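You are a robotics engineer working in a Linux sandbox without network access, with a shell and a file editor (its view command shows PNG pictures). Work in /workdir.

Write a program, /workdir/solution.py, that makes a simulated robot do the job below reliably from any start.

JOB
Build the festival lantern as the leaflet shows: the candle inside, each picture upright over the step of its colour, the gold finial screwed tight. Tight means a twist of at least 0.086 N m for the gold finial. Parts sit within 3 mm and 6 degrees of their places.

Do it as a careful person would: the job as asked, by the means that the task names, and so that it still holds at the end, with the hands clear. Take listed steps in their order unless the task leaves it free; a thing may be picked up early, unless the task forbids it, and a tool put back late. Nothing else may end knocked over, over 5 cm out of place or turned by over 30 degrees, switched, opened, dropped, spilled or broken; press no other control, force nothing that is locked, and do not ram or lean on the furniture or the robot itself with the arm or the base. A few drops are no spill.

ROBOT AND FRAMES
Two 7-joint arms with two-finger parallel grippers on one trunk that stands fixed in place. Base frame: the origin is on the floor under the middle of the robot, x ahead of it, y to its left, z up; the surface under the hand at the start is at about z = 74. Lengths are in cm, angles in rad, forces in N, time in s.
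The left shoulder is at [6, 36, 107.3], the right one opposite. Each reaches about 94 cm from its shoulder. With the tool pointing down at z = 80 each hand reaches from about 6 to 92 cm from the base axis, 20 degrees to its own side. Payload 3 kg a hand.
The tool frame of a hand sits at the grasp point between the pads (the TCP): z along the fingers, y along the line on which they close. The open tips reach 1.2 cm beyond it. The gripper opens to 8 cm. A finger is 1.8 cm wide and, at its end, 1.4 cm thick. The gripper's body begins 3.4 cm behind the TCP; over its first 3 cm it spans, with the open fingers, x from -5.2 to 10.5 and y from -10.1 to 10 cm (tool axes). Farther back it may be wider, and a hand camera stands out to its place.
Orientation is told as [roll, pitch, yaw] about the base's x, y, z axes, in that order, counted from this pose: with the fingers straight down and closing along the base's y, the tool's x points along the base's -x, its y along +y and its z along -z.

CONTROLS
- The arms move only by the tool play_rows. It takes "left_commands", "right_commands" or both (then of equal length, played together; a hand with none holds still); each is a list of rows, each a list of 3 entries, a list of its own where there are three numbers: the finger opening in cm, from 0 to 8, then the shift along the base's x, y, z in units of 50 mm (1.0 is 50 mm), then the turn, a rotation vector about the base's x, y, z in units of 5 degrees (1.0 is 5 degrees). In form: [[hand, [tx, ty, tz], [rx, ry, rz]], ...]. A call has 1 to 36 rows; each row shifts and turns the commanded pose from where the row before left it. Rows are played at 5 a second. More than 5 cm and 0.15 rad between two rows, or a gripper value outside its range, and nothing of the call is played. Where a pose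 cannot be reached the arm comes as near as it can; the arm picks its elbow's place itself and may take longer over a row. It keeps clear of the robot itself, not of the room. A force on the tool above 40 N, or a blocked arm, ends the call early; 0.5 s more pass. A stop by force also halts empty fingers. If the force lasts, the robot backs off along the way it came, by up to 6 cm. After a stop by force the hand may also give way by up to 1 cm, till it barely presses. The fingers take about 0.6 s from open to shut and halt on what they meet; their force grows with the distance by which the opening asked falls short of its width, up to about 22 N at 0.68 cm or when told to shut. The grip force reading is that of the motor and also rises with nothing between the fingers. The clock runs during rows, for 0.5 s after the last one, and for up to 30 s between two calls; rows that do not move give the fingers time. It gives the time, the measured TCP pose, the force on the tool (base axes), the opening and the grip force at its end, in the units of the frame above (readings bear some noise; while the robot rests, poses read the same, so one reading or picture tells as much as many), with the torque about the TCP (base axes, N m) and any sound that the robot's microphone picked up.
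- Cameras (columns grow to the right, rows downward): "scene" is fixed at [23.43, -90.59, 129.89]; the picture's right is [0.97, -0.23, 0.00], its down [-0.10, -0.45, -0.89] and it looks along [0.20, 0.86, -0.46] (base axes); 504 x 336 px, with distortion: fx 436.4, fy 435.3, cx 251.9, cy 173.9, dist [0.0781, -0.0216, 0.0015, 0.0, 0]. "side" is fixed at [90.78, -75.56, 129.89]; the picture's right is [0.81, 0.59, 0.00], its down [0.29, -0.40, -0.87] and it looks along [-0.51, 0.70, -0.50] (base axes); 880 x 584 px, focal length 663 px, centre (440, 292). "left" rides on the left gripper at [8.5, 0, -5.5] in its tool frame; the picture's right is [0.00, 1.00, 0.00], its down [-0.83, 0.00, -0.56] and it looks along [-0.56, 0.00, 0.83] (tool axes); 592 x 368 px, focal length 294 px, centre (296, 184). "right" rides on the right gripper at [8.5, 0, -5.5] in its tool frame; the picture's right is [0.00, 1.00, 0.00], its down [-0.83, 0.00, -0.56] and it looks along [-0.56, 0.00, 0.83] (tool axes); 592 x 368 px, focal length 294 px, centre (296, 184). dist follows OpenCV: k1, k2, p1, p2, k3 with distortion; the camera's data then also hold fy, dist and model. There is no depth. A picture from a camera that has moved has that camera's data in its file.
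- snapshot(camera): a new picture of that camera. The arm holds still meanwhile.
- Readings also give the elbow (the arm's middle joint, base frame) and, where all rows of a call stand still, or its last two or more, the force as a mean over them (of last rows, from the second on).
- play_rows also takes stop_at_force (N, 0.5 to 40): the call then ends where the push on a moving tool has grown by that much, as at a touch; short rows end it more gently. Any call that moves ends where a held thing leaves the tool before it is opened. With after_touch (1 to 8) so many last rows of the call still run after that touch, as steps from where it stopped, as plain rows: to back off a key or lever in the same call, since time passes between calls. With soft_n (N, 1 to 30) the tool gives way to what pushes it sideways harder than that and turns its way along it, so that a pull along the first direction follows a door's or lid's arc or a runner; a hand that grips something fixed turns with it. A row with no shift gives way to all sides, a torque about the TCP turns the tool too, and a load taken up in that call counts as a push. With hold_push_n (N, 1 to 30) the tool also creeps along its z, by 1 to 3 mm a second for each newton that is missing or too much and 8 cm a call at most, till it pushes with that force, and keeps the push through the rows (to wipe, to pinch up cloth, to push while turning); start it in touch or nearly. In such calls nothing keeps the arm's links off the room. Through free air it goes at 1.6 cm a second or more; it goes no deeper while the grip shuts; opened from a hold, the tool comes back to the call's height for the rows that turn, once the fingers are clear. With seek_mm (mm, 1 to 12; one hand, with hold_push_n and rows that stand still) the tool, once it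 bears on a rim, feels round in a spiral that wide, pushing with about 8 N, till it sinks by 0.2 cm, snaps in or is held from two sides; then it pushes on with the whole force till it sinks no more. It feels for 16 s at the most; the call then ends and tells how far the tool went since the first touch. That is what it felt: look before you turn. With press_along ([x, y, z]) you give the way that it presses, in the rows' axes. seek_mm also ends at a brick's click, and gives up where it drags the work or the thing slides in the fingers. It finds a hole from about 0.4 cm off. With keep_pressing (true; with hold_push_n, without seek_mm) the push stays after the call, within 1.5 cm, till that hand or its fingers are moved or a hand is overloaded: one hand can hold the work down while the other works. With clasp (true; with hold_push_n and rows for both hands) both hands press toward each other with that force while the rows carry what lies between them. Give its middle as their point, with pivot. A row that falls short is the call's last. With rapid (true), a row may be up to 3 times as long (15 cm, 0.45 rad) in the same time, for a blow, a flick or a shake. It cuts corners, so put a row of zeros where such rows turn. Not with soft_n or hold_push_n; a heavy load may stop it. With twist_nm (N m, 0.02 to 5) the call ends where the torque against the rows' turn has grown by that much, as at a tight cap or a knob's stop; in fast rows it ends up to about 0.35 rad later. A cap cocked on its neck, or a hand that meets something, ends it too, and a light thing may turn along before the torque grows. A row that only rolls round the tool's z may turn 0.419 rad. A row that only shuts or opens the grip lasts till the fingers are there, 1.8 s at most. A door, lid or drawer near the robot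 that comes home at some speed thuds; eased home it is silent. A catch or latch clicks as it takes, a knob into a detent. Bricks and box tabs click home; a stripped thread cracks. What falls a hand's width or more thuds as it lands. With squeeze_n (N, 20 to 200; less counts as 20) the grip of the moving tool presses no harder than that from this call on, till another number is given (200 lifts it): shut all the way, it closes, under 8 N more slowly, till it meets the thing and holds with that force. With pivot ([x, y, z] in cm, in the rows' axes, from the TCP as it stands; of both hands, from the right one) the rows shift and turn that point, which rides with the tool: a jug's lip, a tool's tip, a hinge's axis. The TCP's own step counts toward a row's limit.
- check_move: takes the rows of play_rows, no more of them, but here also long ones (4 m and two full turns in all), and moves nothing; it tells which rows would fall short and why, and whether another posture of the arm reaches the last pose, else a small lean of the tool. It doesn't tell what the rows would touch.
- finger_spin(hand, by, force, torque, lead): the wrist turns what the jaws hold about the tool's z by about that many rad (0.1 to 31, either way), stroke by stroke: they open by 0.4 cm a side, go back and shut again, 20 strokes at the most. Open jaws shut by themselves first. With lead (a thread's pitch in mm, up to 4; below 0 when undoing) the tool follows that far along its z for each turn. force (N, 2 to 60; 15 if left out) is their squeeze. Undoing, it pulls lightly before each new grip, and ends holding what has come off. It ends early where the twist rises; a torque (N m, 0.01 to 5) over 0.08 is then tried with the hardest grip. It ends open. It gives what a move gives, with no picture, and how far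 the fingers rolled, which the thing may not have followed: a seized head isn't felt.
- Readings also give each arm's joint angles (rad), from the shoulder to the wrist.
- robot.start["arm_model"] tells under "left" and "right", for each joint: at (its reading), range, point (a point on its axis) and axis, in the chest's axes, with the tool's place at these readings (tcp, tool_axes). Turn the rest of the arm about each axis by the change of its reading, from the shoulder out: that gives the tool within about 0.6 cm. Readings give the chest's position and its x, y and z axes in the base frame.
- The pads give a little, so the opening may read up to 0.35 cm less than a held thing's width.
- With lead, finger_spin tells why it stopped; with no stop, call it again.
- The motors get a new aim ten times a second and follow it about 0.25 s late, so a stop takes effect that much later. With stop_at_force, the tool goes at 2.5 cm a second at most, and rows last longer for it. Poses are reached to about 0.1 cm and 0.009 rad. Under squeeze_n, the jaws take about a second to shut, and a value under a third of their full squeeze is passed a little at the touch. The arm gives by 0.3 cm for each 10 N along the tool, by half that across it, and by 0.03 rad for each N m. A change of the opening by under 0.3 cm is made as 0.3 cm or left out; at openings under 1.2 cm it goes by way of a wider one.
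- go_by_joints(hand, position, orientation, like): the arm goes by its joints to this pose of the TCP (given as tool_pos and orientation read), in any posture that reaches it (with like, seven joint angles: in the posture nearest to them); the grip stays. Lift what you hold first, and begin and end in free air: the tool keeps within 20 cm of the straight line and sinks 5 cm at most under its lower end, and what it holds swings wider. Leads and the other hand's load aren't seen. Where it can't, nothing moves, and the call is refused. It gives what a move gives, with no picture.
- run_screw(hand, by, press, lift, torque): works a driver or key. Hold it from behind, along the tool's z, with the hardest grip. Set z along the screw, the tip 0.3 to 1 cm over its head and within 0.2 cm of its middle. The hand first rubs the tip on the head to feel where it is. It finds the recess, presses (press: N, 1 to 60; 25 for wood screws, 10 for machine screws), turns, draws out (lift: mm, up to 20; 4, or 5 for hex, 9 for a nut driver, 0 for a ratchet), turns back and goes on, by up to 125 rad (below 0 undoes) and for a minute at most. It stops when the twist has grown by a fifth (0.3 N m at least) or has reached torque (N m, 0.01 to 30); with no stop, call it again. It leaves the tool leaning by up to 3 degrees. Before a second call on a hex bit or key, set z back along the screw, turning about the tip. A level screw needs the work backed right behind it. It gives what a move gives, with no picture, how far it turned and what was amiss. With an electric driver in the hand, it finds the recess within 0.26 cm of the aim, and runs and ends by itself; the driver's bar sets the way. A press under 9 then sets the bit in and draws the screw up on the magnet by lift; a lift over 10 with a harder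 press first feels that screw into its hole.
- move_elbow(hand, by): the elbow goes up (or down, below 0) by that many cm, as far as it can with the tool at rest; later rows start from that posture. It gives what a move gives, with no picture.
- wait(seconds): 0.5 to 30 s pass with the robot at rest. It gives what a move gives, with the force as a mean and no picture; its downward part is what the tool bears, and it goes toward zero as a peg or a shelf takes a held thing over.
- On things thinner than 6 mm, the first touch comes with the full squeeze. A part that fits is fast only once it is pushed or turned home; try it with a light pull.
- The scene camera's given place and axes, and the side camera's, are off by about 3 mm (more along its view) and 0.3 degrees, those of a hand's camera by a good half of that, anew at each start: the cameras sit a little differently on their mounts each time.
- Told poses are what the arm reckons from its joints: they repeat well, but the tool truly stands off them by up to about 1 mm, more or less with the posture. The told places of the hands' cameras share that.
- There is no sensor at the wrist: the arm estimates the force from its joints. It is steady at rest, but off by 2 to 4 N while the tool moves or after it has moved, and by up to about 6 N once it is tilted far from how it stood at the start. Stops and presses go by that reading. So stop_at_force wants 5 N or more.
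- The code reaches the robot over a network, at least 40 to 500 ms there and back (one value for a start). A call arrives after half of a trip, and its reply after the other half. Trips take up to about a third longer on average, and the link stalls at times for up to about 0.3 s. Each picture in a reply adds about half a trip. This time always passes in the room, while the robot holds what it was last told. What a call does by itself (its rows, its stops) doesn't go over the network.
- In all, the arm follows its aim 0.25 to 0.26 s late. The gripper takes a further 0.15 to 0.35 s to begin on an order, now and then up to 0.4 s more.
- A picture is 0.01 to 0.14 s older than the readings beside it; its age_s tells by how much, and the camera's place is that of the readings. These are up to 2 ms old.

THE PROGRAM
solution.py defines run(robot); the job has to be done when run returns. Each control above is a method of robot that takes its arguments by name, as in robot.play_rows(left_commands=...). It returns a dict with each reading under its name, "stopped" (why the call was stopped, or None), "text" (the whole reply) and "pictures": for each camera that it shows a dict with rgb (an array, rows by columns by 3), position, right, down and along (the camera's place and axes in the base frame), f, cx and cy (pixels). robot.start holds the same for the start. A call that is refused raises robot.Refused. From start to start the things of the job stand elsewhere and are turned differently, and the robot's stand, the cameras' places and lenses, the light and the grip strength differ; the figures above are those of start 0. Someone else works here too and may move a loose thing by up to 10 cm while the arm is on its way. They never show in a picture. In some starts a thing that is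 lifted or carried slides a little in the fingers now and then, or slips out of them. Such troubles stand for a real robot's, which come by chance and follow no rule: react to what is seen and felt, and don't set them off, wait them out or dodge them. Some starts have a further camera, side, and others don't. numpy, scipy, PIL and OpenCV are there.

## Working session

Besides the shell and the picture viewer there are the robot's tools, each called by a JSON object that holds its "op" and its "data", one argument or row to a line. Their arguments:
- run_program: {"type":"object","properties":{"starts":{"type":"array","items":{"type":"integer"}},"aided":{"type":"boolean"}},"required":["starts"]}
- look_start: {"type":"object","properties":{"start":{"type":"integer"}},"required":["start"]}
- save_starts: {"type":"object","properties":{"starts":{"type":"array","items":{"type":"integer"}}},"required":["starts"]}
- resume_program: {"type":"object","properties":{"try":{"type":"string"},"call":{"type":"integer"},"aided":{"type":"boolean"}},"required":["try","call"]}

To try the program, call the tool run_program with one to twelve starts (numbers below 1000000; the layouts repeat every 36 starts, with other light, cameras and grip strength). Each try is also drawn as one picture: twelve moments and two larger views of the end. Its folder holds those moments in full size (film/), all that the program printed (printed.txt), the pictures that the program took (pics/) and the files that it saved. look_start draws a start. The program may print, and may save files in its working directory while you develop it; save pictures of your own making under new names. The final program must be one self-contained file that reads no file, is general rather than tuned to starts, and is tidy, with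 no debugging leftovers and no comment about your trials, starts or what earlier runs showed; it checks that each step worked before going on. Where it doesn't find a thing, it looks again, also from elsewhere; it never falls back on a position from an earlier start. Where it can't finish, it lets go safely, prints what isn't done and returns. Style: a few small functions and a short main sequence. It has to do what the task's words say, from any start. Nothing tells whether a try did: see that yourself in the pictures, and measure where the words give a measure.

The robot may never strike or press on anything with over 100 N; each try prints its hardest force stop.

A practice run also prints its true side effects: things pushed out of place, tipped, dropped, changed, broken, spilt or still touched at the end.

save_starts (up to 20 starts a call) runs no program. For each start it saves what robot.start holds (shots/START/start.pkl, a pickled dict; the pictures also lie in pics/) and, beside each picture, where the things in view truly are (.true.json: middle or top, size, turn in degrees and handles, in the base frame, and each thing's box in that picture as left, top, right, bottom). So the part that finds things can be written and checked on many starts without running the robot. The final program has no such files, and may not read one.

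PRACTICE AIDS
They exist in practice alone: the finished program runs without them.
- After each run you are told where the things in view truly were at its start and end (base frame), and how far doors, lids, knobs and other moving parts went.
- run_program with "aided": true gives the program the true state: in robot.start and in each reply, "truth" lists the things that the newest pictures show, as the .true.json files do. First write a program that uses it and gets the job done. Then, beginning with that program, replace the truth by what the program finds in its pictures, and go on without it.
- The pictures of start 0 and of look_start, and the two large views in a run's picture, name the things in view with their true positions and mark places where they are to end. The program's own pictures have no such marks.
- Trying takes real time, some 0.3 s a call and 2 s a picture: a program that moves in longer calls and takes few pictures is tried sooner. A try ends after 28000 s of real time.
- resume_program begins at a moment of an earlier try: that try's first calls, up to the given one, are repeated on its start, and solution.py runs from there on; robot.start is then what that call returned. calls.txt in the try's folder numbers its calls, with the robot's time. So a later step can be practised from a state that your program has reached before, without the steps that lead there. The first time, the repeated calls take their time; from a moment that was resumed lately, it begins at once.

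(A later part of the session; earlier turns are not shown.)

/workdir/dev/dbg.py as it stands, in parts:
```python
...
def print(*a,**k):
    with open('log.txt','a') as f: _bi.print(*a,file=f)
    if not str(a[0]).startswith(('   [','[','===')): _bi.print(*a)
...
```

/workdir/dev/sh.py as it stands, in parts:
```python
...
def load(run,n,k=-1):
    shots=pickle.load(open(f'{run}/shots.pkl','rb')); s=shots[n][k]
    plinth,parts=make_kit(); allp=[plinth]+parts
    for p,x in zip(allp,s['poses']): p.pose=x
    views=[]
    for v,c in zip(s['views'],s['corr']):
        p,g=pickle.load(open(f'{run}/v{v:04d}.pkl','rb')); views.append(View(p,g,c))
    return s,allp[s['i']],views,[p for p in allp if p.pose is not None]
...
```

{"op": "run_program", "data": {
  "starts": [0,3,5,6,1,33,8,30],
  "aided": true
}}

```text
start 0: the program ran to its end; ended at 260 s after 133 calls; force stops 0; side effects: none; picture: runs/033_start0/film.png
truly, at the start (base frame, cm): lantern plinth middle [48.5, -6.2, 76.4], turned -90.0 degrees; battery candle middle [27.1, 20.7, 77.8], turned -80.0 degrees; lantern post middle [33.5, 26.3, 81.4], turned -90.0 degrees; lantern post middle [33.5, 20.3, 81.4], turned -90.0 degrees; lantern post middle [33.5, 14.3, 81.4], turned -90.0 degrees; lantern post middle [33.5, 8.3, 81.4], turned -90.0 degrees; yellow picture panel middle [32.5, -22.2, 80.4], turned 0.0 degrees; blue picture panel middle [32.5, -27.8, 80.4], turned 0.0 degrees; orange picture panel middle [32.5, -33.4, 80.4], turned 0.0 degrees; purple picture panel middle [32.5, -39.0, 80.4], turned 0.0 degrees; top frame middle [50.5, 15.9, 79.3], turned 41.0 degrees; large roof middle [54.3, -27.9, 76.7], turned 132.0 degrees; small roof middle [51.2, 33.2,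 76.2], turned -78.0 degrees; gold finial middle [24.1, -8.9, 76.2], turned 64.0 degrees; green craft board middle [42.5, -6.2, 75.3], turned -90.0 degrees; lantern leaflet middle [78.1, 18.6, 87.3], turned -82.0 degrees
truly, at the end (base frame, cm): lantern plinth middle [48.5, -6.2, 76.4], turned -90.0 degrees; battery candle middle [48.5, -6.1, 79.4], turned -12.0 degrees; lantern post middle [33.5, 26.3, 81.4], turned -90.0 degrees; lantern post middle [33.5, 20.3, 81.4], turned -90.0 degrees; lantern post middle [53.5, -11.1, 82.8], turned -90.0 degrees; lantern post middle [43.6, -11.2, 82.8], turned -90.0 degrees; yellow picture panel middle [32.5, -22.2, 80.4], turned 0.0 degrees; blue picture panel middle [32.5, -27.8, 80.4], turned 0.0 degrees; orange picture panel middle [32.5, -33.4, 80.4], turned 0.0 degrees; purple picture panel middle [32.5, -39.0, 80.4], turned 0.0 degrees; top frame middle [50.5, 15.9, 79.3], turned 41.0 degrees; large roof middle [54.3, -27.9, 76.7], turned 132.0 degrees; small roof middle [51.2, 33.2, 76.2], turned -78.0 degrees; gold finial middle [24.1, -8.9, 76.2], turned 64.0 degrees; green craft board middle [42.5, -6.2, 75.3], turned -90.0 degrees
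Setback: the post left the fingers.
Setback: the left arm was stopped on its way.
Setback: the left arm was stopped on its way.
Setback: the left arm was stopped on its way.
Setback: the left arm was stopped on its way.
Setback: the left arm was stopped on its way.
Setback: the left arm was stopped on its way.
Setback: the left arm was stopped on its way.
Setback: the left arm was stopped on its way.
Setback: the left arm was stopped on its way.
Setback: the left arm was stopped on its way.
tight False cpu 138

start 3: the program ran to its end; ended at 714 s after 273 calls; force stops 0; side effects: none; picture: runs/033_start3/film.png
truly, at the start (base frame, cm): lantern plinth middle [47.8, -6.0, 76.4], turned -90.0 degrees; battery candle middle [26.3, -5.5, 77.8], turned -118.0 degrees; lantern post middle [32.8, 26.5, 81.4], turned -90.0 degrees; lantern post middle [32.8, 20.5, 81.4], turned -90.0 degrees; lantern post middle [32.8, 14.5, 81.4], turned -90.0 degrees; lantern post middle [32.8, 8.5, 81.4], turned -90.0 degrees; yellow picture panel middle [31.9, -22.0, 80.4], turned 0.0 degrees; blue picture panel middle [31.9, -27.6, 80.4], turned 0.0 degrees; orange picture panel middle [31.9, -33.2, 80.4], turned 0.0 degrees; purple picture panel middle [31.9, -38.8, 80.4], turned 0.0 degrees; top frame middle [50.3, 11.8, 79.3], turned -90.0 degrees; large roof middle [48.3, -26.9, 76.7], turned 29.0 degrees; small roof middle [48.8, 25.9, 76.6], turned 81.0 degrees; gold finial middle [28.7, 3.6, 76.8], turned -117.0 degrees; lantern leaflet middle [80.1, 17.1, 87.3], turned -86.0 degrees; green craft board middle [41.8, -6.0, 75.3], turned -90.0 degrees
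truly, at the end (base frame, cm): lantern plinth middle [47.8, -6.0, 76.4], turned -90.0 degrees; battery candle middle [47.9, -6.1, 79.3], turned -81.0 degrees; lantern post middle [52.8, -0.9, 82.8], turned -90.0 degrees; lantern post middle [42.8, -0.9, 82.8], turned -90.0 degrees; lantern post middle [52.9, -11.0, 82.8], turned -90.0 degrees; lantern post middle [42.9, -11.0, 82.8], turned -90.0 degrees; yellow picture panel middle [31.9, -22.0, 80.4], turned 0.0 degrees; blue picture panel middle [31.9, -27.6, 80.4], turned 0.0 degrees; orange picture panel middle [28.6, -34.5, 81.7], turned -1.0 degrees; purple picture panel middle [47.8, -1.0, 82.8], turned -1.0 degrees; top frame middle [50.3, 11.8, 79.3], turned -90.0 degrees; large roof middle [48.3, -26.9, 76.7], turned 29.0 degrees; small roof middle [48.8, 25.9, 76.6], turned 81.0 degrees; gold finial middle [28.7, 3.6, 76.8], turned -117.0 degrees
Setback: the orange panel left the fingers.
Setback: the orange panel lies so that it cannot be taken.
Setback: the orange panel lies so that it cannot be taken.
Setback: no hand can bring the orange panel to its place.
Setback: the orange panel lies so that it cannot be taken.
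Setback: no hand can bring the orange panel to its place.
Setback: no hand can bring the orange panel to its place.
Setback: the orange panel lies so that it cannot be taken.
Setback: no hand can bring the orange panel to its place.
Setback: no hand can bring the orange panel to its place.
tight False cpu 502

start 5: the program ran to its end; ended at 750 s after 359 calls; force stops 0; side effects: none; picture: runs/033_start5/film.png
truly, at the start (base frame, cm): lantern plinth middle [62.5, -4.7, 76.4], turned 93.0 degrees; battery candle middle [42.9, -23.6, 77.1], turned -12.0 degrees; lantern post middle [54.2, 30.8, 81.4], turned -91.0 degrees; lantern post middle [54.1, 24.8, 81.4], turned -91.0 degrees; lantern post middle [54.0, 18.8, 81.4], turned -91.0 degrees; lantern post middle [53.9, 12.8, 81.4], turned -91.0 degrees; yellow picture panel middle [52.3, -17.7, 80.4], turned -1.0 degrees; blue picture panel middle [52.2, -23.3, 80.4], turned -1.0 degrees; orange picture panel middle [52.1, -28.9, 80.4], turned -1.0 degrees; purple picture panel middle [52.0, -34.5, 80.4], turned -1.0 degrees; top frame middle [69.0, 13.4, 79.3], turned -1.0 degrees; large roof middle [74.0, -26.0, 76.7], turned 13.0 degrees; small roof middle [71.1, 36.5, 76.4], turned 158.0 degrees; gold finial middle [46.9, 3.0, 76.8], turned 61.0 degrees; green craft board middle [62.6, -1.8, 75.3], turned -91.0 degrees; lantern leaflet middle [98.8, 23.0, 87.3], turned -74.0 degrees
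truly, at the end (base frame, cm): lantern plinth middle [62.5, -4.7, 76.4], turned 93.0 degrees; battery candle middle [62.5, -4.7, 79.4], turned 52.0 degrees; lantern post middle [67.3, 0.5, 82.8], turned -87.0 degrees; lantern post middle [57.3, 0.1, 82.8], turned -88.0 degrees; lantern post middle [67.7, -9.5, 82.8], turned -88.0 degrees; lantern post middle [57.7, -9.9, 82.8], turned -88.0 degrees; yellow picture panel middle [67.5, -4.4, 82.8], turned 92.0 degrees; blue picture panel middle [62.3, 0.3, 82.8], turned 2.0 degrees; orange picture panel middle [57.5, -4.8, 82.8], turned 92.0 degrees; purple picture panel middle [62.8, -9.7, 82.8], turned 2.0 degrees; top frame middle [62.5, -4.7, 92.4], turned 2.0 degrees; large roof middle [62.5, -4.6, 91.1], turned 92.0 degrees; small roof middle [62.5, -4.6, 94.0], turned 92.0 degrees; gold finial middle [62.5, -4.7, 97.0], turned -21.0 degrees
tight True cpu 87

start 6: the program ran to its end; ended at 500 s after 246 calls; force stops 0; side effects: none; picture: runs/033_start6/film.png
truly, at the start (base frame, cm): lantern plinth middle [48.6, 2.0, 76.4], turned 105.0 degrees; battery candle middle [32.5, 1.3, 77.8], turned 178.0 degrees; lantern post middle [33.5, 36.3, 81.4], turned -90.0 degrees; lantern post middle [33.5, 30.3, 81.4], turned -90.0 degrees; lantern post middle [33.5, 24.3, 81.4], turned -90.0 degrees; lantern post middle [33.5, 18.3, 81.4], turned -90.0 degrees; yellow picture panel middle [32.5, -12.2, 80.4], turned 0.0 degrees; blue picture panel middle [32.5, -17.8, 80.4], turned 0.0 degrees; orange picture panel middle [32.5, -23.4, 80.4], turned 0.0 degrees; purple picture panel middle [32.5, -29.0, 80.4], turned 0.0 degrees; top frame middle [51.0, 21.6, 79.3], turned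 -90.0 degrees; large roof middle [49.9, -23.3, 76.7], turned -71.0 degrees; small roof middle [46.1, 41.4, 76.5], turned 48.0 degrees; gold finial middle [22.1, 0.5, 75.0], turned -114.0 degrees; lantern leaflet middle [75.2, 27.5, 87.3], turned -85.0 degrees; green craft board middle [42.5, 3.8, 75.3], turned -90.0 degrees
truly, at the end (base frame, cm): lantern plinth middle [48.6, 2.0, 76.4], turned 105.0 degrees; battery candle middle [48.6, 2.0, 79.4], turned -148.0 degrees; lantern post middle [52.2, 8.2, 82.8], turned -165.0 degrees; lantern post middle [42.5, 5.6, 82.8], turned -166.0 degrees; lantern post middle [54.7, -1.6, 82.8], turned -165.0 degrees; lantern post middle [45.1, -4.1, 82.8], turned -75.0 degrees; yellow picture panel middle [32.5, -12.2, 80.4], turned 0.0 degrees; blue picture panel middle [32.5, -17.8, 80.4], turned 0.0 degrees; orange picture panel middle [32.5, -23.4, 80.4], turned 0.0 degrees; purple picture panel middle [45.3, -32.1, 75.8], turned 90.0 degrees; top frame middle [51.0, 21.6, 79.3], turned -90.0 degrees; large roof middle [49.9, -23.3, 76.7], turned -71.0 degrees; small roof middle [46.1, 41.4, 76.5], turned 48.0 degrees; gold finial middle [22.1, 0.5, 75.0], turned -114.0 degrees; yellow t-shirt middle [61.6, -46.1, 75.2], its own corners (two of the hem, then the upper outer ends) [[49.1, -39.0, 74.2], [50.4, -38.7, 75.2], [59.2, -47.2, 75.6], [59.7, -48.8, 74.5]], the middle of its top edge [51.9, -53.3, 74.9], 25% lying open; lantern leaflet middle [75.2, 27.5, 87.3], turned -85.0 degrees
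Setback: the post left the fingers.
Setback: the left arm was stopped on its way.
Setback: the left arm was stopped on its way.
Setback: the left arm was stopped on its way.
Setback: the left arm was stopped on its way.
Setback: the left arm was stopped on its way.
Setback: the left arm was stopped on its way.
Setback: the left arm was stopped on its way.
Setback: the purple panel left the fingers.
Setback: the purple panel lies so that it cannot be taken.
tight False cpu 338

start 1: the program ran to its end; ended at 523 s after 118 calls; force stops 0; side effects: none; picture: runs/033_start1/film.png
truly, at the start (base frame, cm): lantern plinth middle [40.0, -6.2, 76.4], turned -174.0 degrees; battery candle middle [23.2, -23.9, 77.1], turned -63.0 degrees; lantern post middle [32.9, 30.0, 81.4], turned -89.0 degrees; lantern post middle [33.0, 24.0, 81.4], turned -89.0 degrees; lantern post middle [33.1, 18.0, 81.4], turned -89.0 degrees; lantern post middle [33.2, 12.0, 81.4], turned -89.0 degrees; yellow picture panel middle [32.5, -18.5, 80.4], turned 1.0 degrees; blue picture panel middle [32.6, -24.1, 80.4], turned 1.0 degrees; orange picture panel middle [32.7, -29.7, 80.4], turned 1.0 degrees; purple picture panel middle [32.7, -35.3, 80.4], turned 1.0 degrees; top frame middle [47.6, 15.0, 79.3], turned -174.0 degrees; large roof middle [51.3, -30.0, 76.7], turned 4.0 degrees; small roof middle [54.3, 35.7, 76.4], turned 176.0 degrees; gold finial middle [25.4, 6.4, 76.8], turned 140.0 degrees; lantern leaflet middle [81.7, 16.1, 87.3], turned -75.0 degrees; yellow t-shirt middle [61.6, -51.1, 75.2], its own corners (two of the hem, then the upper outer ends) [[49.1, -44.0, 74.2], [50.4, -43.7, 75.2], [59.2, -52.2, 75.6], [59.7, -53.8, 74.5]],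 the middle of its top edge [51.9, -58.3, 74.9], 25% lying open
truly, at the end (base frame, cm): lantern plinth middle [40.0, -6.2, 76.4], turned -174.0 degrees; battery candle middle [23.2, -23.9, 77.1], turned -63.0 degrees; lantern post middle [32.9, 30.0, 81.4], turned -89.0 degrees; lantern post middle [33.0, 24.0, 81.4], turned -89.0 degrees; lantern post middle [33.1, 18.0, 81.4], turned -89.0 degrees; lantern post middle [33.2, 12.0, 81.4], turned -89.0 degrees; yellow picture panel middle [32.5, -18.5, 80.4], turned 1.0 degrees; blue picture panel middle [32.6, -24.1, 80.4], turned 1.0 degrees; orange picture panel middle [32.7, -29.7, 80.4], turned 1.0 degrees; purple picture panel middle [32.7, -35.3, 80.4], turned 1.0 degrees; top frame middle [47.6, 15.0, 79.3], turned -174.0 degrees; large roof middle [51.3, -30.0, 76.7], turned 4.0 degrees; small roof middle [54.3, 35.7, 76.4], turned 176.0 degrees; gold finial middle [25.4, 6.4, 76.8], turned 140.0 degrees; yellow t-shirt middle [61.6, -51.1, 75.2], its own corners (two of the hem, then the upper outer ends) [[49.1, -44.0, 74.2], [50.4, -43.7, 75.2], [59.2, -52.2, 75.6], [59.7, -53.8, 74.5]], the middle of its top edge [51.9, -58.3, 74.9], 25% lying open
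Setback: no hand can bring the candle to its place.
Setback: no hand can bring the candle to its place.
Setback: the left arm falls short of its aim.
Setback: the left arm falls short of its aim.
Setback: no hand can bring the candle to its place.
Setback: no hand can bring the candle to its place.
Setback: no hand can bring the candle to its place.
Setback: no hand can bring the candle to its place.
Setback: no hand can bring the candle to its place.
Setback: no hand can bring the candle to its place.
tight False cpu 589

start 33: the program ran to its end; ended at 150 s after 89 calls; force stops 0; side effects: none; picture: runs/033_start33/film.png
truly, at the start (base frame, cm): lantern plinth middle [48.6, -7.3, 76.4], turned -91.0 degrees; battery candle middle [29.3, -6.8, 77.8], turned 78.0 degrees; lantern post middle [34.1, 25.4, 81.4], turned -91.0 degrees; lantern post middle [34.0, 19.4, 81.4], turned -91.0 degrees; lantern post middle [33.9, 13.4, 81.4], turned -91.0 degrees; lantern post middle [33.8, 7.4, 81.4], turned -91.0 degrees; yellow picture panel middle [32.4, -23.1, 80.4], turned -1.0 degrees; blue picture panel middle [32.3, -28.7, 80.4], turned -1.0 degrees; orange picture panel middle [32.2, -34.2, 80.4], turned -1.0 degrees; purple picture panel middle [32.1, -39.8, 80.4], turned -1.0 degrees; top frame middle [49.5, 9.4, 79.3], turned -97.0 degrees; large roof middle [52.3, -37.2, 76.7], turned 24.0 degrees; small roof middle [42.3, 30.8, 76.4], turned 9.0 degrees; gold finial middle [23.7, -30.0, 76.2], turned -50.0 degrees; lantern leaflet middle [72.4, 13.3, 87.3], turned -92.0 degrees; green craft board middle [42.6, -7.2, 75.3], turned -91.0 degrees
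truly, at the end (base frame, cm): lantern plinth middle [48.6, -7.3, 76.4], turned -91.0 degrees; battery candle middle [48.6, -7.4, 79.4], turned 102.0 degrees; lantern post middle [34.1, 25.4, 81.4], turned -91.0 degrees; lantern post middle [34.0, 19.4, 81.4], turned -91.0 degrees; lantern post middle [43.5, -12.2, 82.8], turned -91.0 degrees; lantern post middle [53.6, -12.3, 82.8], turned -91.0 degrees; yellow picture panel middle [32.4, -23.1, 80.4], turned -1.0 degrees; blue picture panel middle [32.3, -28.7, 80.4], turned -1.0 degrees; orange picture panel middle [32.2, -34.2, 80.4], turned -1.0 degrees; purple picture panel middle [32.1, -39.8, 80.4], turned -1.0 degrees; top frame middle [49.5, 9.4, 79.3], turned -97.0 degrees; large roof middle [52.3, -37.2, 76.7], turned 24.0 degrees; small roof middle [42.3, 30.8, 76.4], turned 9.0 degrees; gold finial middle [23.7, -30.0, 76.2], turned -50.0 degrees; green craft board middle [42.6, -7.2, 75.3], turned -91.0 degrees; yellow t-shirt middle [61.6, -56.1, 75.2], its own corners (two of the hem, then the upper outer ends) [[49.1, -49.0, 74.2], [50.4, -48.7, 75.2], [59.2, -57.2, 75.6], [59.7, -58.8, 74.5]], the middle of its top edge [51.9, -63.3, 74.9], 25% lying open
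Setback: the left arm was stopped on its way.
Setback: the left arm was stopped on its way.
Setback: the left arm was stopped on its way.
Setback: the left arm was stopped on its way.
Setback: the left arm was stopped on its way.
Setback: the left arm was stopped on its way.
Setback: the left arm was stopped on its way.
Setback: the left arm was stopped on its way.
Setback: the left arm was stopped on its way.
Setback: the left arm was stopped on its way.
Setback: the left arm was stopped on its way.
tight False cpu 56

start 8: the program ran to its end; ended at 840 s after 359 calls; force stops 0; side effects: none; picture: runs/033_start8/film.png
truly, at the start (base frame, cm): lantern plinth middle [69.7, -4.2, 76.4], turned 70.0 degrees; battery candle middle [44.8, -1.4, 77.8], turned 93.0 degrees; lantern post middle [53.7, 29.7, 81.4], turned -92.0 degrees; lantern post middle [53.5, 23.7, 81.4], turned -92.0 degrees; lantern post middle [53.3, 17.7, 81.4], turned -92.0 degrees; lantern post middle [53.1, 11.7, 81.4], turned -92.0 degrees; yellow picture panel middle [51.2, -18.8, 80.4], turned -2.0 degrees; blue picture panel middle [51.0, -24.4, 80.4], turned -2.0 degrees; orange picture panel middle [50.9, -30.0, 80.4], turned -2.0 degrees; purple picture panel middle [50.7, -35.6, 80.4], turned -2.0 degrees; top frame middle [70.7, 14.5, 79.3], turned -92.0 degrees; large roof middle [71.8, -29.3, 76.7], turned 71.0 degrees; small roof middle [62.5, 30.4, 76.6], turned -118.0 degrees; gold finial middle [47.4, 5.4, 76.8], turned 84.0 degrees; green craft board middle [61.7, -3.1, 75.3], turned -92.0 degrees; lantern leaflet middle [93.4, 24.9, 87.3], turned -88.0 degrees
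truly, at the end (base frame, cm): lantern plinth middle [69.6, -4.2, 76.4], turned 70.0 degrees; battery candle middle [69.7, -4.1, 79.3], turned 69.0 degrees; lantern post middle [66.7, 2.2, 82.8], turned -110.0 degrees; lantern post middle [76.1, -1.3, 82.8], turned -19.0 degrees; lantern post middle [63.2, -7.1, 82.8], turned -112.0 degrees; lantern post middle [72.6, -10.7, 82.8], turned -110.0 degrees; yellow picture panel middle [74.3, -6.0, 82.8], turned 70.0 degrees; blue picture panel middle [71.3, 0.5, 82.8], turned 159.0 degrees; orange picture panel middle [64.9, -2.5, 82.8], turned 70.0 degrees; purple picture panel middle [67.8, -8.9, 82.8], turned -20.0 degrees; top frame middle [69.6, -4.2, 92.4], turned -20.0 degrees; large roof middle [69.6, -4.3, 91.1], turned 70.0 degrees; small roof middle [69.6, -4.3, 94.0], turned -110.0 degrees; gold finial middle [69.6, -4.2, 97.0], turned 44.0 degrees
tight True cpu 86

start 30: the program ran to its end; ended at 932 s after 412 calls; force stops 0; side effects: none; picture: runs/033_start30/film.png
truly, at the start (base frame, cm): lantern plinth middle [68.3, -4.9, 76.4], turned -112.0 degrees; battery candle middle [43.6, -21.7, 76.7], turned 6.0 degrees; lantern post middle [53.5, 31.3, 81.4], turned -90.0 degrees; lantern post middle [53.5, 25.3, 81.4], turned -90.0 degrees; lantern post middle [53.5, 19.3, 81.4], turned -90.0 degrees; lantern post middle [53.5, 13.3, 81.4], turned -90.0 degrees; yellow picture panel middle [52.5, -17.2, 80.4], turned 0.0 degrees; blue picture panel middle [52.5, -22.8, 80.4], turned 0.0 degrees; orange picture panel middle [52.5, -28.4, 80.4], turned 0.0 degrees; purple picture panel middle [52.5, -34.0, 80.4], turned 0.0 degrees; top frame middle [71.0, 16.6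, 79.3], turned -90.0 degrees; large roof middle [72.9, -28.3, 76.7], turned -155.0 degrees; small roof middle [63.5, 30.6, 76.6], turned -29.0 degrees; gold finial middle [51.2, 1.7, 76.8], turned 107.0 degrees; green craft board middle [62.5, -1.2, 75.3], turned -90.0 degrees; lantern leaflet middle [94.0, 25.4, 87.3], turned -81.0 degrees
truly, at the end (base frame, cm): lantern plinth middle [68.3, -4.9, 76.4], turned -112.0 degrees; battery candle middle [68.3, -4.8, 79.3], turned 71.0 degrees; lantern post middle [65.6, 1.7, 82.8], turned -115.0 degrees; lantern post middle [74.9, -2.2, 82.8], turned -24.0 degrees; lantern post middle [61.7, -7.6, 82.8], turned -112.0 degrees; lantern post middle [71.0, -11.4, 82.8], turned -113.0 degrees; yellow picture panel middle [63.6, -2.9, 82.8], turned 67.0 degrees; blue picture panel middle [66.3, -9.5, 82.8], turned 157.0 degrees; orange picture panel middle [72.9, -6.9, 82.8], turned 67.0 degrees; purple picture panel middle [70.2, -0.3, 82.8], turned 157.0 degrees; top frame middle [68.2, -4.9, 92.4], turned -113.0 degrees; large roof middle [68.2, -4.9, 91.1], turned -113.0 degrees; small roof middle [68.2, -4.8, 94.0], turned -23.0 degrees; gold finial middle [68.2, -4.9, 97.0], turned 159.0 degrees
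Setback: the left arm was stopped on its way.
Setback: the left arm was stopped on its way.
Setback: the fingers do not get round the top frame.
tight True cpu 173
```

```bash
cd /workdir; for s in 0 6 33 30 1; do echo "== $s"; grep -E 'STOP|cross|move_elbow|SETBACK' runs/033_start$s/log.txt | grep -v 'install SETBACK\|survey SETBACK' | cut -c1-230 | head -9; done
```

```text
== 0
   [31] cross right short 29.82 0.01 elbow 6.0 [ 16.42 -23.12 135.49] at [ 27.3  24.5 117. ] lean 5 yaw 1 strain 32.1
   [34] move_elbow right [17.31, -17.33, 131.6] t: 64.6 | left_tool_pos: [48.05, 38.0, 116.94] | left_orientation: [-0.004
   [90] STOP stopped in row 1 (left hand): the held thing left the tool; the commanded pose is now the  [([-1.0, 0.3, -0.1], [33.43, 14.26, 89.31])] None
[90] line_up SETBACK the post left the fingers
   [124] STOP stopped in row 13 (left hand): the arm was blocked (forearm on something outside); the com [([0.2, -0.5, 1.2], [29.42, 22.45, 96.02])] None
   [125] STOP stopped in row 2 (left hand): the arm was blocked (forearm on something outside); the comm [([-0.7, 1.1, 0.6], [29.29, 21.4, 97.06])] None
   [126] STOP stopped in row 3 (left hand): the arm was blocked; the commanded pose is now the measured  [([-0.6, -0.7, 0.3], [29.3, 21.33, 99.3])] None
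   [127] STOP stopped in row 2 (left hand): the arm was blocked (upper arm on something outside); the co [([-0.4, -0.9, -0.1], [29.29, 21.48, 99.51])] None
   [128] STOP stopped in row 2 (left hand): the arm was blocked; the commanded pose is now the measured  [([-1.0, -1.5, 0.1], [29.35, 21.47, 101.01])] None
== 6
   [52] STOP stopped in row 10 (left hand): the held thing left the tool; the commanded pose is now the [([0.4, 0.1, 0.8], [40.14, 26.52, 100.92])] None
[52] line_up SETBACK the post left the fingers
   [102] STOP stopped in row 9 (left hand): the force on the tool changed by as much as was asked; the c [([0.7, 0.6, 1.7], [52.28, 7.97, 89.42])] None
   [115] STOP stopped in row 10 (left hand): the arm was blocked (forearm on something outside); the com [([1.4, -0.8, 0.1], [29.93, 28.2, 95.94])] None
   [116] STOP stopped in row 2 (left hand): the arm was blocked (forearm on something outside); the comm [([0.8, -0.8, -0.7], [29.91, 28.37, 95.76])] None
   [117] STOP stopped in row 2 (left hand): the arm was blocked (forearm on something outside); the comm [([0.1, -0.9, 0.5], [29.86, 28.44, 96.4])] None
   [118] STOP stopped in row 2 (left hand): the arm was blocked (forearm on something outside); the comm [([0.7, 0.2, -0.1], [29.77, 28.76, 96.67])] None
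   [119] STOP stopped in row 3 (left hand): the arm was blocked (forearm on something outside); the comm [([-0.4, -0.3, 0.2], [29.82, 28.77, 101.34])] None
   [120] STOP stopped in row 2 (left hand): the arm was blocked (forearm on something outside); the comm [([1.9, 0.0, -1.2], [29.83, 28.76, 102.22])] None
== 33
   [79] STOP stopped in row 13 (left hand): the arm was blocked (upper arm on something outside); the c [([-1.1, -0.5, -0.8], [27.87, 18.61, 95.81])] None
   [80] STOP stopped in row 2 (left hand): the arm was blocked; the commanded pose is now the measured  [([-0.4, 0.2, 0.1], [27.79, 18.61, 95.96])] None
   [81] STOP stopped in row 2 (left hand): the arm was blocked; the commanded pose is now the measured  [([0.3, 0.3, 0.3], [27.66, 18.73, 95.9])] None
   [82] STOP stopped in row 2 (left hand): the arm was blocked; the commanded pose is now the measured  [([-0.2, -0.2, 0.9], [27.58, 18.93, 95.72])] None
   [83] STOP stopped in row 2 (left hand): the arm was blocked; the commanded pose is now the measured  [([0.0, -0.3, 0.9], [27.46, 19.05, 95.63])] None
   [84] STOP stopped in row 2 (left hand): the arm was blocked (upper arm on something outside); the co [([0.7, 0.3, -0.7], [27.47, 19.17, 95.58])] None
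   [85] STOP stopped in row 2 (left hand): the arm was blocked (upper arm on something outside); the co [([-0.4, 0.3, 0.2], [27.49, 19.2, 95.68])] None
   [86] STOP stopped in row 2 (left hand): the arm was blocked; the commanded pose is now the measured  [([-0.3, 0.4, -0.2], [27.46, 19.32, 95.77])] None
   [87] STOP stopped in row 2 (left hand): the arm was blocked; the commanded pose is now the measured  [([0.6, -0.1, 0.1], [27.37, 19.47, 95.79])] None
== 30
   [17] move_elbow right [14.11, -28.3, 138.0] t: 52.4 | left_tool_pos: [47.96, 38.02, 116.96] | left_orientation: [-0.00
   [20] move_elbow right [12.51, -22.29, 136.21] t: 57.2 | left_tool_pos: [47.95, 38.04, 116.96] | left_orientation: [-0.00
   [20] cross right short 0.06 0.00 elbow -9.3 [ 12.51 -22.29 136.21] at [ 40.8 -21.6  83.3] lean 24 yaw 1 strain 3.6
   [31] cross right short 0.10 0.01 elbow 14.2 [ 35.71 -39.   120.5 ] at [68.4 -4.8 81.2] lean 24 yaw 67 strain 1.1
   [40] move_elbow right [0.11, -41.99, 138.8] t: 89.8 | left_tool_pos: [47.98, 38.09, 116.97] | left_orientation: [-0.00
   [76] cross right short 0.14 0.01 elbow -10.8 [ 26.12 -16.89 124.6 ] at [ 71.3 -11.2  90. ] lean 0 yaw 67 strain 0.0
   [85] move_elbow right [0.1, -42.09, 138.79] t: 166.1 | left_tool_pos: [47.9, 38.04, 117.0] | left_orientation: [0.009,
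   [134] STOP stopped in row 24 (left hand): the arm was blocked (forearm on something outside); the com [([0.8, -2.3, -1.5], [48.91, 35.67, 116.88])] None
[134] plan SETBACK the left arm was stopped on its way
== 1
[14] plan SETBACK no hand can bring the candle to its place
[24] plan SETBACK no hand can bring the candle to its place
   [37] cross left short 30.30 0.01 elbow -6.5 [ 16.71  19.1  133.19] at [ 23.4 -29.2 117. ] lean 5 yaw 4 strain 31.5
   [39] cross left short 22.84 0.00 elbow -5.1 [ 14.19  24.22 136.6 ] at [ 22.5 -23.3 107.2] lean 6 yaw 3 strain 17.0
   [41] cross left short 23.28 0.01 elbow -6.0 [ 15.19  23.1  135.9 ] at [ 22.5 -23.8 106.7] lean 6 yaw -4 strain 16.9
[41] pick SETBACK the left arm falls short of its aim
   [53] cross left short 30.08 0.01 elbow -8.7 [ 18.7   18.8  132.01] at [ 23.2 -29.9 116.9] lean 7 yaw 5 strain 33.5
   [55] cross left short 23.42 0.00 elbow -8.7 [ 17.51  25.   135.8 ] at [ 22.3 -23.4 107.8] lean 7 yaw 5 strain 17.3
   [58] move_elbow left [13.9, 23.2, 136.29] t: 222.4 | left_tool_pos: [22.43, -23.73, 107.07] | left_orientation: [-0.
```

```bash
cd /workdir && ls runs/033_start33 | grep -v '^v0' | tr '\n' ' '; ls runs/033_start33/film; sed -n '74,81p' runs/033_start33/calls.txt | cut -c1-220; grep -E 'plan|cross' runs/033_start33/log.txt | cut -c1-200; python - <<'EOF'
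import pickle,numpy as np
np.set_printoptions(precision=3,suppress=True,linewidth=200)
s=pickle.load(open('shots/33/start.pkl','rb'))
for h in('left','right'):
    m=s['arm_model'][h]
    print(h,{k:np.array(v).round(3).tolist() for k,v in m.items()}, s[h+'_elbow'])
print(s['chest position'])
EOF
```

```text
calls.txt ck0014.pkl ck0037.pkl ck0057.pkl ck0077.pkl film film.png log.txt pics printed.txt shots.pkl solution.py 00_0s.png
01_12s.png
02_49s.png
03_61s.png
04_72s.png
05_83s.png
06_89s.png
07_101s.png
08_114s.png
09_128s.png
10_136s.png
11_150s.png
74 133.0 s play_rows
75 134.4 s play_rows
76 135.9 s play_rows
77 136.1 s snapshot
78 137.0 s check_move
79 140.8 s play_rows
80 141.7 s play_rows
81 142.6 s play_rows
[16] plan candle: left take [29.4 -6.7 78.2] lean 0 yaw -114 strain 0.0 give [48.6 -7.2 80.3] lean 0 yaw -91 strain 0.0
[38] plan post: left take [33.9 13.3 86.7] lean 0 yaw -91 strain 0.1 give [ 43.6 -12.3  88.6] lean 0 yaw -91 strain 0.7
[58] plan post: left take [33.9  7.3 86.6] lean 0 yaw -90 strain 0.0 give [ 53.5 -12.5  88.5] lean 0 yaw -91 strain 0.8
[78] plan post: left take [34.  19.3 86.7] lean 0 yaw -90 strain 1.9 give [53.7 -2.5 88.6] lean 0 yaw -91 strain 0.0Traceback (most recent call last):
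  File "<stdin>", line 6, in <module>
numpy._core._exceptions._UFuncOutputCastingError: Cannot cast ufunc 'multiply' output from dtype('float64') to dtype('bool') with casting rule 'same_kind'
```

View /workdir/runs/033_start33/film.png

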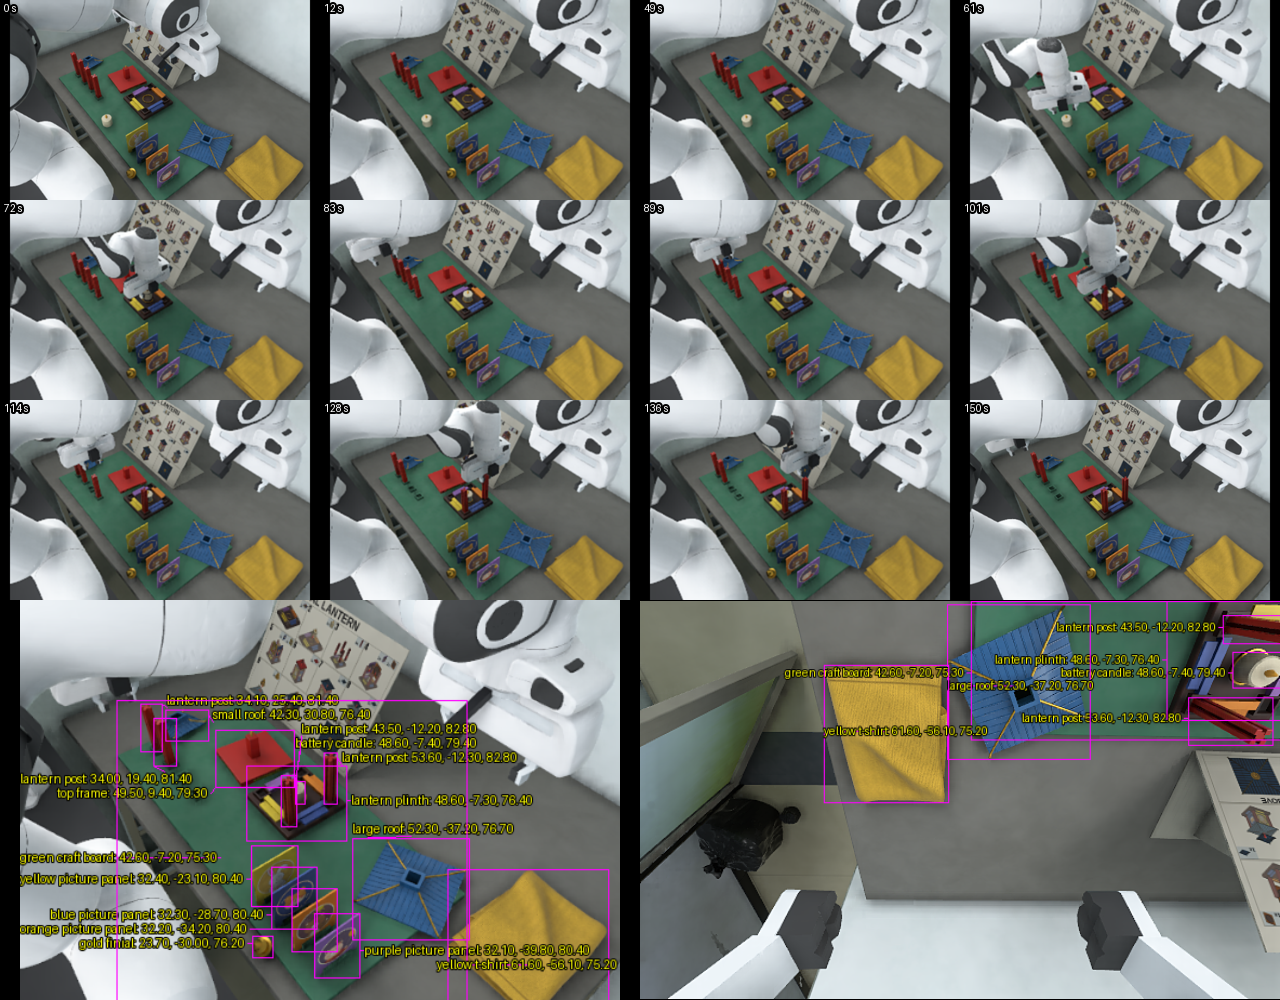

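```bash
cd /workdir && python - <<'EOF'
import pickle,numpy as np
s=pickle.load(open('shots/33/start.pkl','rb'))
for h in('left','right'):
    print(h,s['arm_model'][h], s[h+'_elbow'],s[h+'_joint angles'],s[h+'_tool_pos'])
print(s['chest position'],s['chest axes'])
EOF
ls runs/033_start33/pics | tail -5; cat runs/033_start33/pics/$(ls runs/033_start33/pics | grep json | tail -1) | head -c 600
```

```text
left {'at': [0.3625, 0.00122, 0.11676, 2.22913, -0.00035, 0.91106, 0.47979], 'range': [[-2.86234, 2.86234], [-1.72788, 1.72788], [-2.86234, 2.86234], [0.10472, 3.03687], [-2.86234, 2.86234], [-0.57596, 3.12414], [-3.64774, 2.07694]], 'point': [[6.0, 36.0, 0.0], [6.0, 36.0, 0.0], [6.03, 35.99, 31.6], [13.36, 32.18, 31.59], [44.77, 15.86, 14.58], [44.77, 15.86, 14.58], [52.58, 11.8, 3.88]], 'axis': [[0.0, 0.0, -1.0], [0.3546, 0.935, 0.0], [-0.0011, 0.0004, -1.0], [0.4611, 0.8873, -0.0001], [-0.7012, 0.3645, 0.6127], [0.4613, 0.8873, 0.0001], [-0.0003, 0.0001, 1.0]], 'slides': [False, False, False, False, False, False, False], 'tcp': [52.58, 11.79, -6.12], 'tool_axes': [[-1.0, -0.0004, -0.0003], [-0.0004, 1.0, -0.0001], [0.0003, -0.0001, -1.0]]} [13.29, 32.2, 138.9] [0.363, 0.002, 0.117, 2.229, 0.0, 0.911, 0.48] [52.58, 11.82, 101.17]
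right {'at': [0.09861, -0.39095, 0.08884, 2.45987, 0.03857, 1.07146, 0.16179], 'range': [[-2.86234, 2.86234], [-1.72788, 1.72788], [-2.86234, 2.86234], [0.10472, 3.03687], [-2.86234, 2.86234], [-0.57596, 3.12414], [-3.64774, 2.07694]], 'point': [[6.0, -36.0, 0.0], [6.0, -36.0, 0.0], [-5.99, -37.19, 29.22], [1.5, -35.71, 32.35], [38.62, -29.31, 21.2], [38.62, -29.31, 21.2], [47.3, -27.89, 10.5]], 'axis': [[0.0, 0.0, 1.0], [-0.0984, 0.9951, 0.0], [-0.3793, -0.0375, 0.9245], [-0.1796, 0.9832, -0.0338], [0.8664, 0.1418, -0.4787], [-0.1615, 0.9869, 0.0001], [0.0001, 0.0001, -1.0]], 'slides': [False, False, False, False, False, False, False], 'tcp': [47.31, -27.89, 0.5], 'tool_axes': [[-1.0, -0.0005, -0.0001], [-0.0005, 1.0, 0.0001], [0.0001, 0.0001, -1.0]]} [1.49, -35.68, 139.6] [0.098, -0.391, 0.089, 2.459, 0.038, 1.072, 0.162] [47.3, -27.88, 107.79]
[-0.01, -0.0, 107.3] [[1.0, 0.0004, 0.0], [-0.0004, 1.0, 0.0], [0.0, 0.0, 1.0]]
087_left.png
089_left.json
089_left.png
094_left.json
094_left.png
{"position": [53.62, -4.17, 99.56], "right": [0.9999, -0.0123, 0.0003], "down": [-0.0104, -0.8324, 0.5541], "along": [-0.0066, -0.554, -0.8324], "f": 293.8, "cx": 296.0, "cy": 184.0, "age_s": 0.025}
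```

View /workdir/start0/pics/000_side.png

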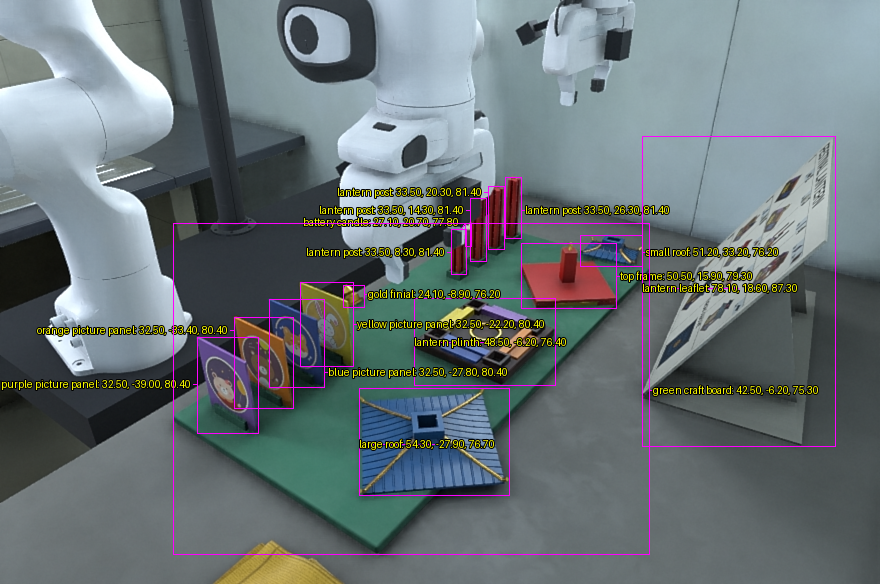

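```bash
cd /workdir && for s in 3 6; do grep -E 'held thing|search (orange|purple) panel' runs/033_start$s/log.txt | cut -c1-220 | tail -5; done; python - <<'EOF'
import cv2,numpy as np
ims=[]
for s in (3,6):
    im=cv2.imread(f'runs/033_start{s}/film.png'); ims.append(im[600:,:640])
cv2.imwrite('dev/a.png',np.hstack(ims))
EOF
```

```text
   [232] search orange panel 1.26 at [ 16.734 -48.287  79.951] tilt 26.1 yaw -95.5 | err [-11.87 -13.79  -1.75] yaw -4.5 tilt 26.1/33
   [242] search orange panel 1.15 at [ 29.706 -35.889  79.755] tilt 29.1 yaw -136.6 | err [ 1.11 -1.39 -1.95] yaw 44.4 tilt 29.1/33
   [252] search orange panel 1.03 at [ 17.835 -48.717  77.977] tilt 53.7 yaw -46.4 | err [-10.77 -14.22  -3.72] yaw 44.6 tilt 53.7/33
   [262] search orange panel 1.21 at [ 16.62  -48.166  79.776] tilt 26.0 yaw -98.6 | err [-11.98 -13.67  -1.92] yaw -7.6 tilt 26.0/33
   [272] search orange panel 1.14 at [ 30.274 -34.874  81.628] tilt 29.6 yaw -136.4 | err [ 1.67 -0.37 -0.07] yaw 44.6 tilt 29.6/33
   [142] search orange panel 1.23 at [ 23.08  -39.157  79.713] tilt 19.0 yaw -72.5 | err [ -9.42 -15.76  -0.69] yaw 17.5 tilt 19.0/0
   [225] search purple panel 1.44 at [ 32.615 -28.994  80.374] tilt 0.1 yaw -0.1 | err [ 0.11  0.01 -0.03] yaw -0.1 tilt 0.1/0
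   [235] STOP stopped in row 8 (right hand): the held thing left the tool; the commanded pose is now the [([-1.4, -2.2, -1.0], [37.78, -22.65, 98.6])] None
   [245] search purple panel 1.23 at [ 44.459 -31.492  77.896] tilt 62.6 yaw 176.8 | err [-0.84  0.61  2.1 ] yaw -3.2 tilt 62.6/87
   [245] search orange panel 1.36 at [ 32.534 -23.434  80.423] tilt 0.1 yaw -0.1 | err [ 0.03 -0.03  0.02] yaw -0.1 tilt 0.1/0
```

View /workdir/dev/a.png

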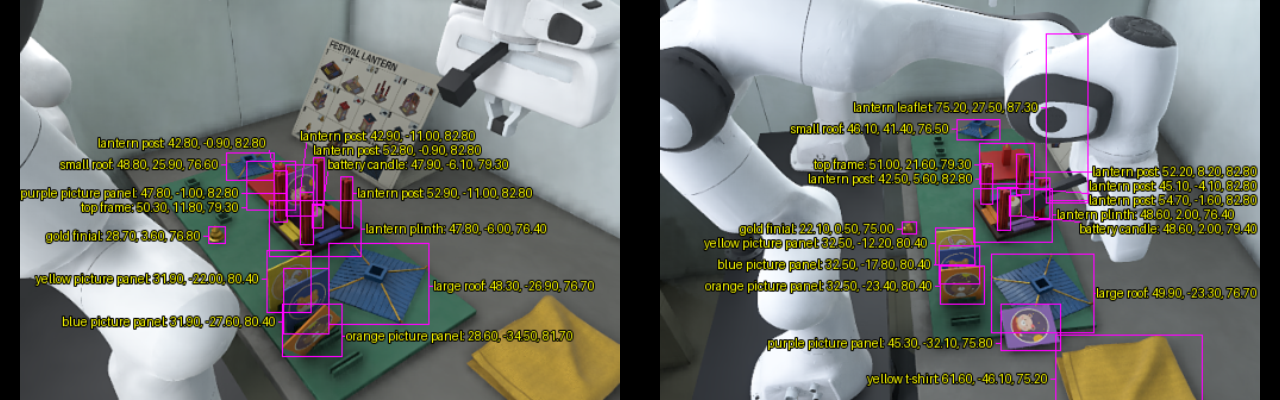

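```bash
cd /workdir && ls runs/033_start3/v*.pkl | tail -4; ls runs/033_start6/v*.pkl | tail -4; python - <<'EOF'
import cv2,numpy as np,pickle,glob
ims=[]
for s,ks in ((3,(-2,-1,-5)),(6,(-2,-1,-3))):
    fs=sorted(glob.glob(f'runs/033_start{s}/v*.pkl'))
    ims.append(np.vstack([np.uint8(pickle.load(open(fs[k],'rb'))[0]['rgb'])[:,:,::-1] for k in ks[:2]]))
cv2.imwrite('dev/a.png',np.hstack(ims))
EOF
```

```text
runs/033_start3/v0265.pkl
runs/033_start3/v0267.pkl
runs/033_start3/v0270.pkl
runs/033_start3/v0272.pkl
runs/033_start6/v0238.pkl
runs/033_start6/v0240.pkl
runs/033_start6/v0243.pkl
runs/033_start6/v0245.pkl
```

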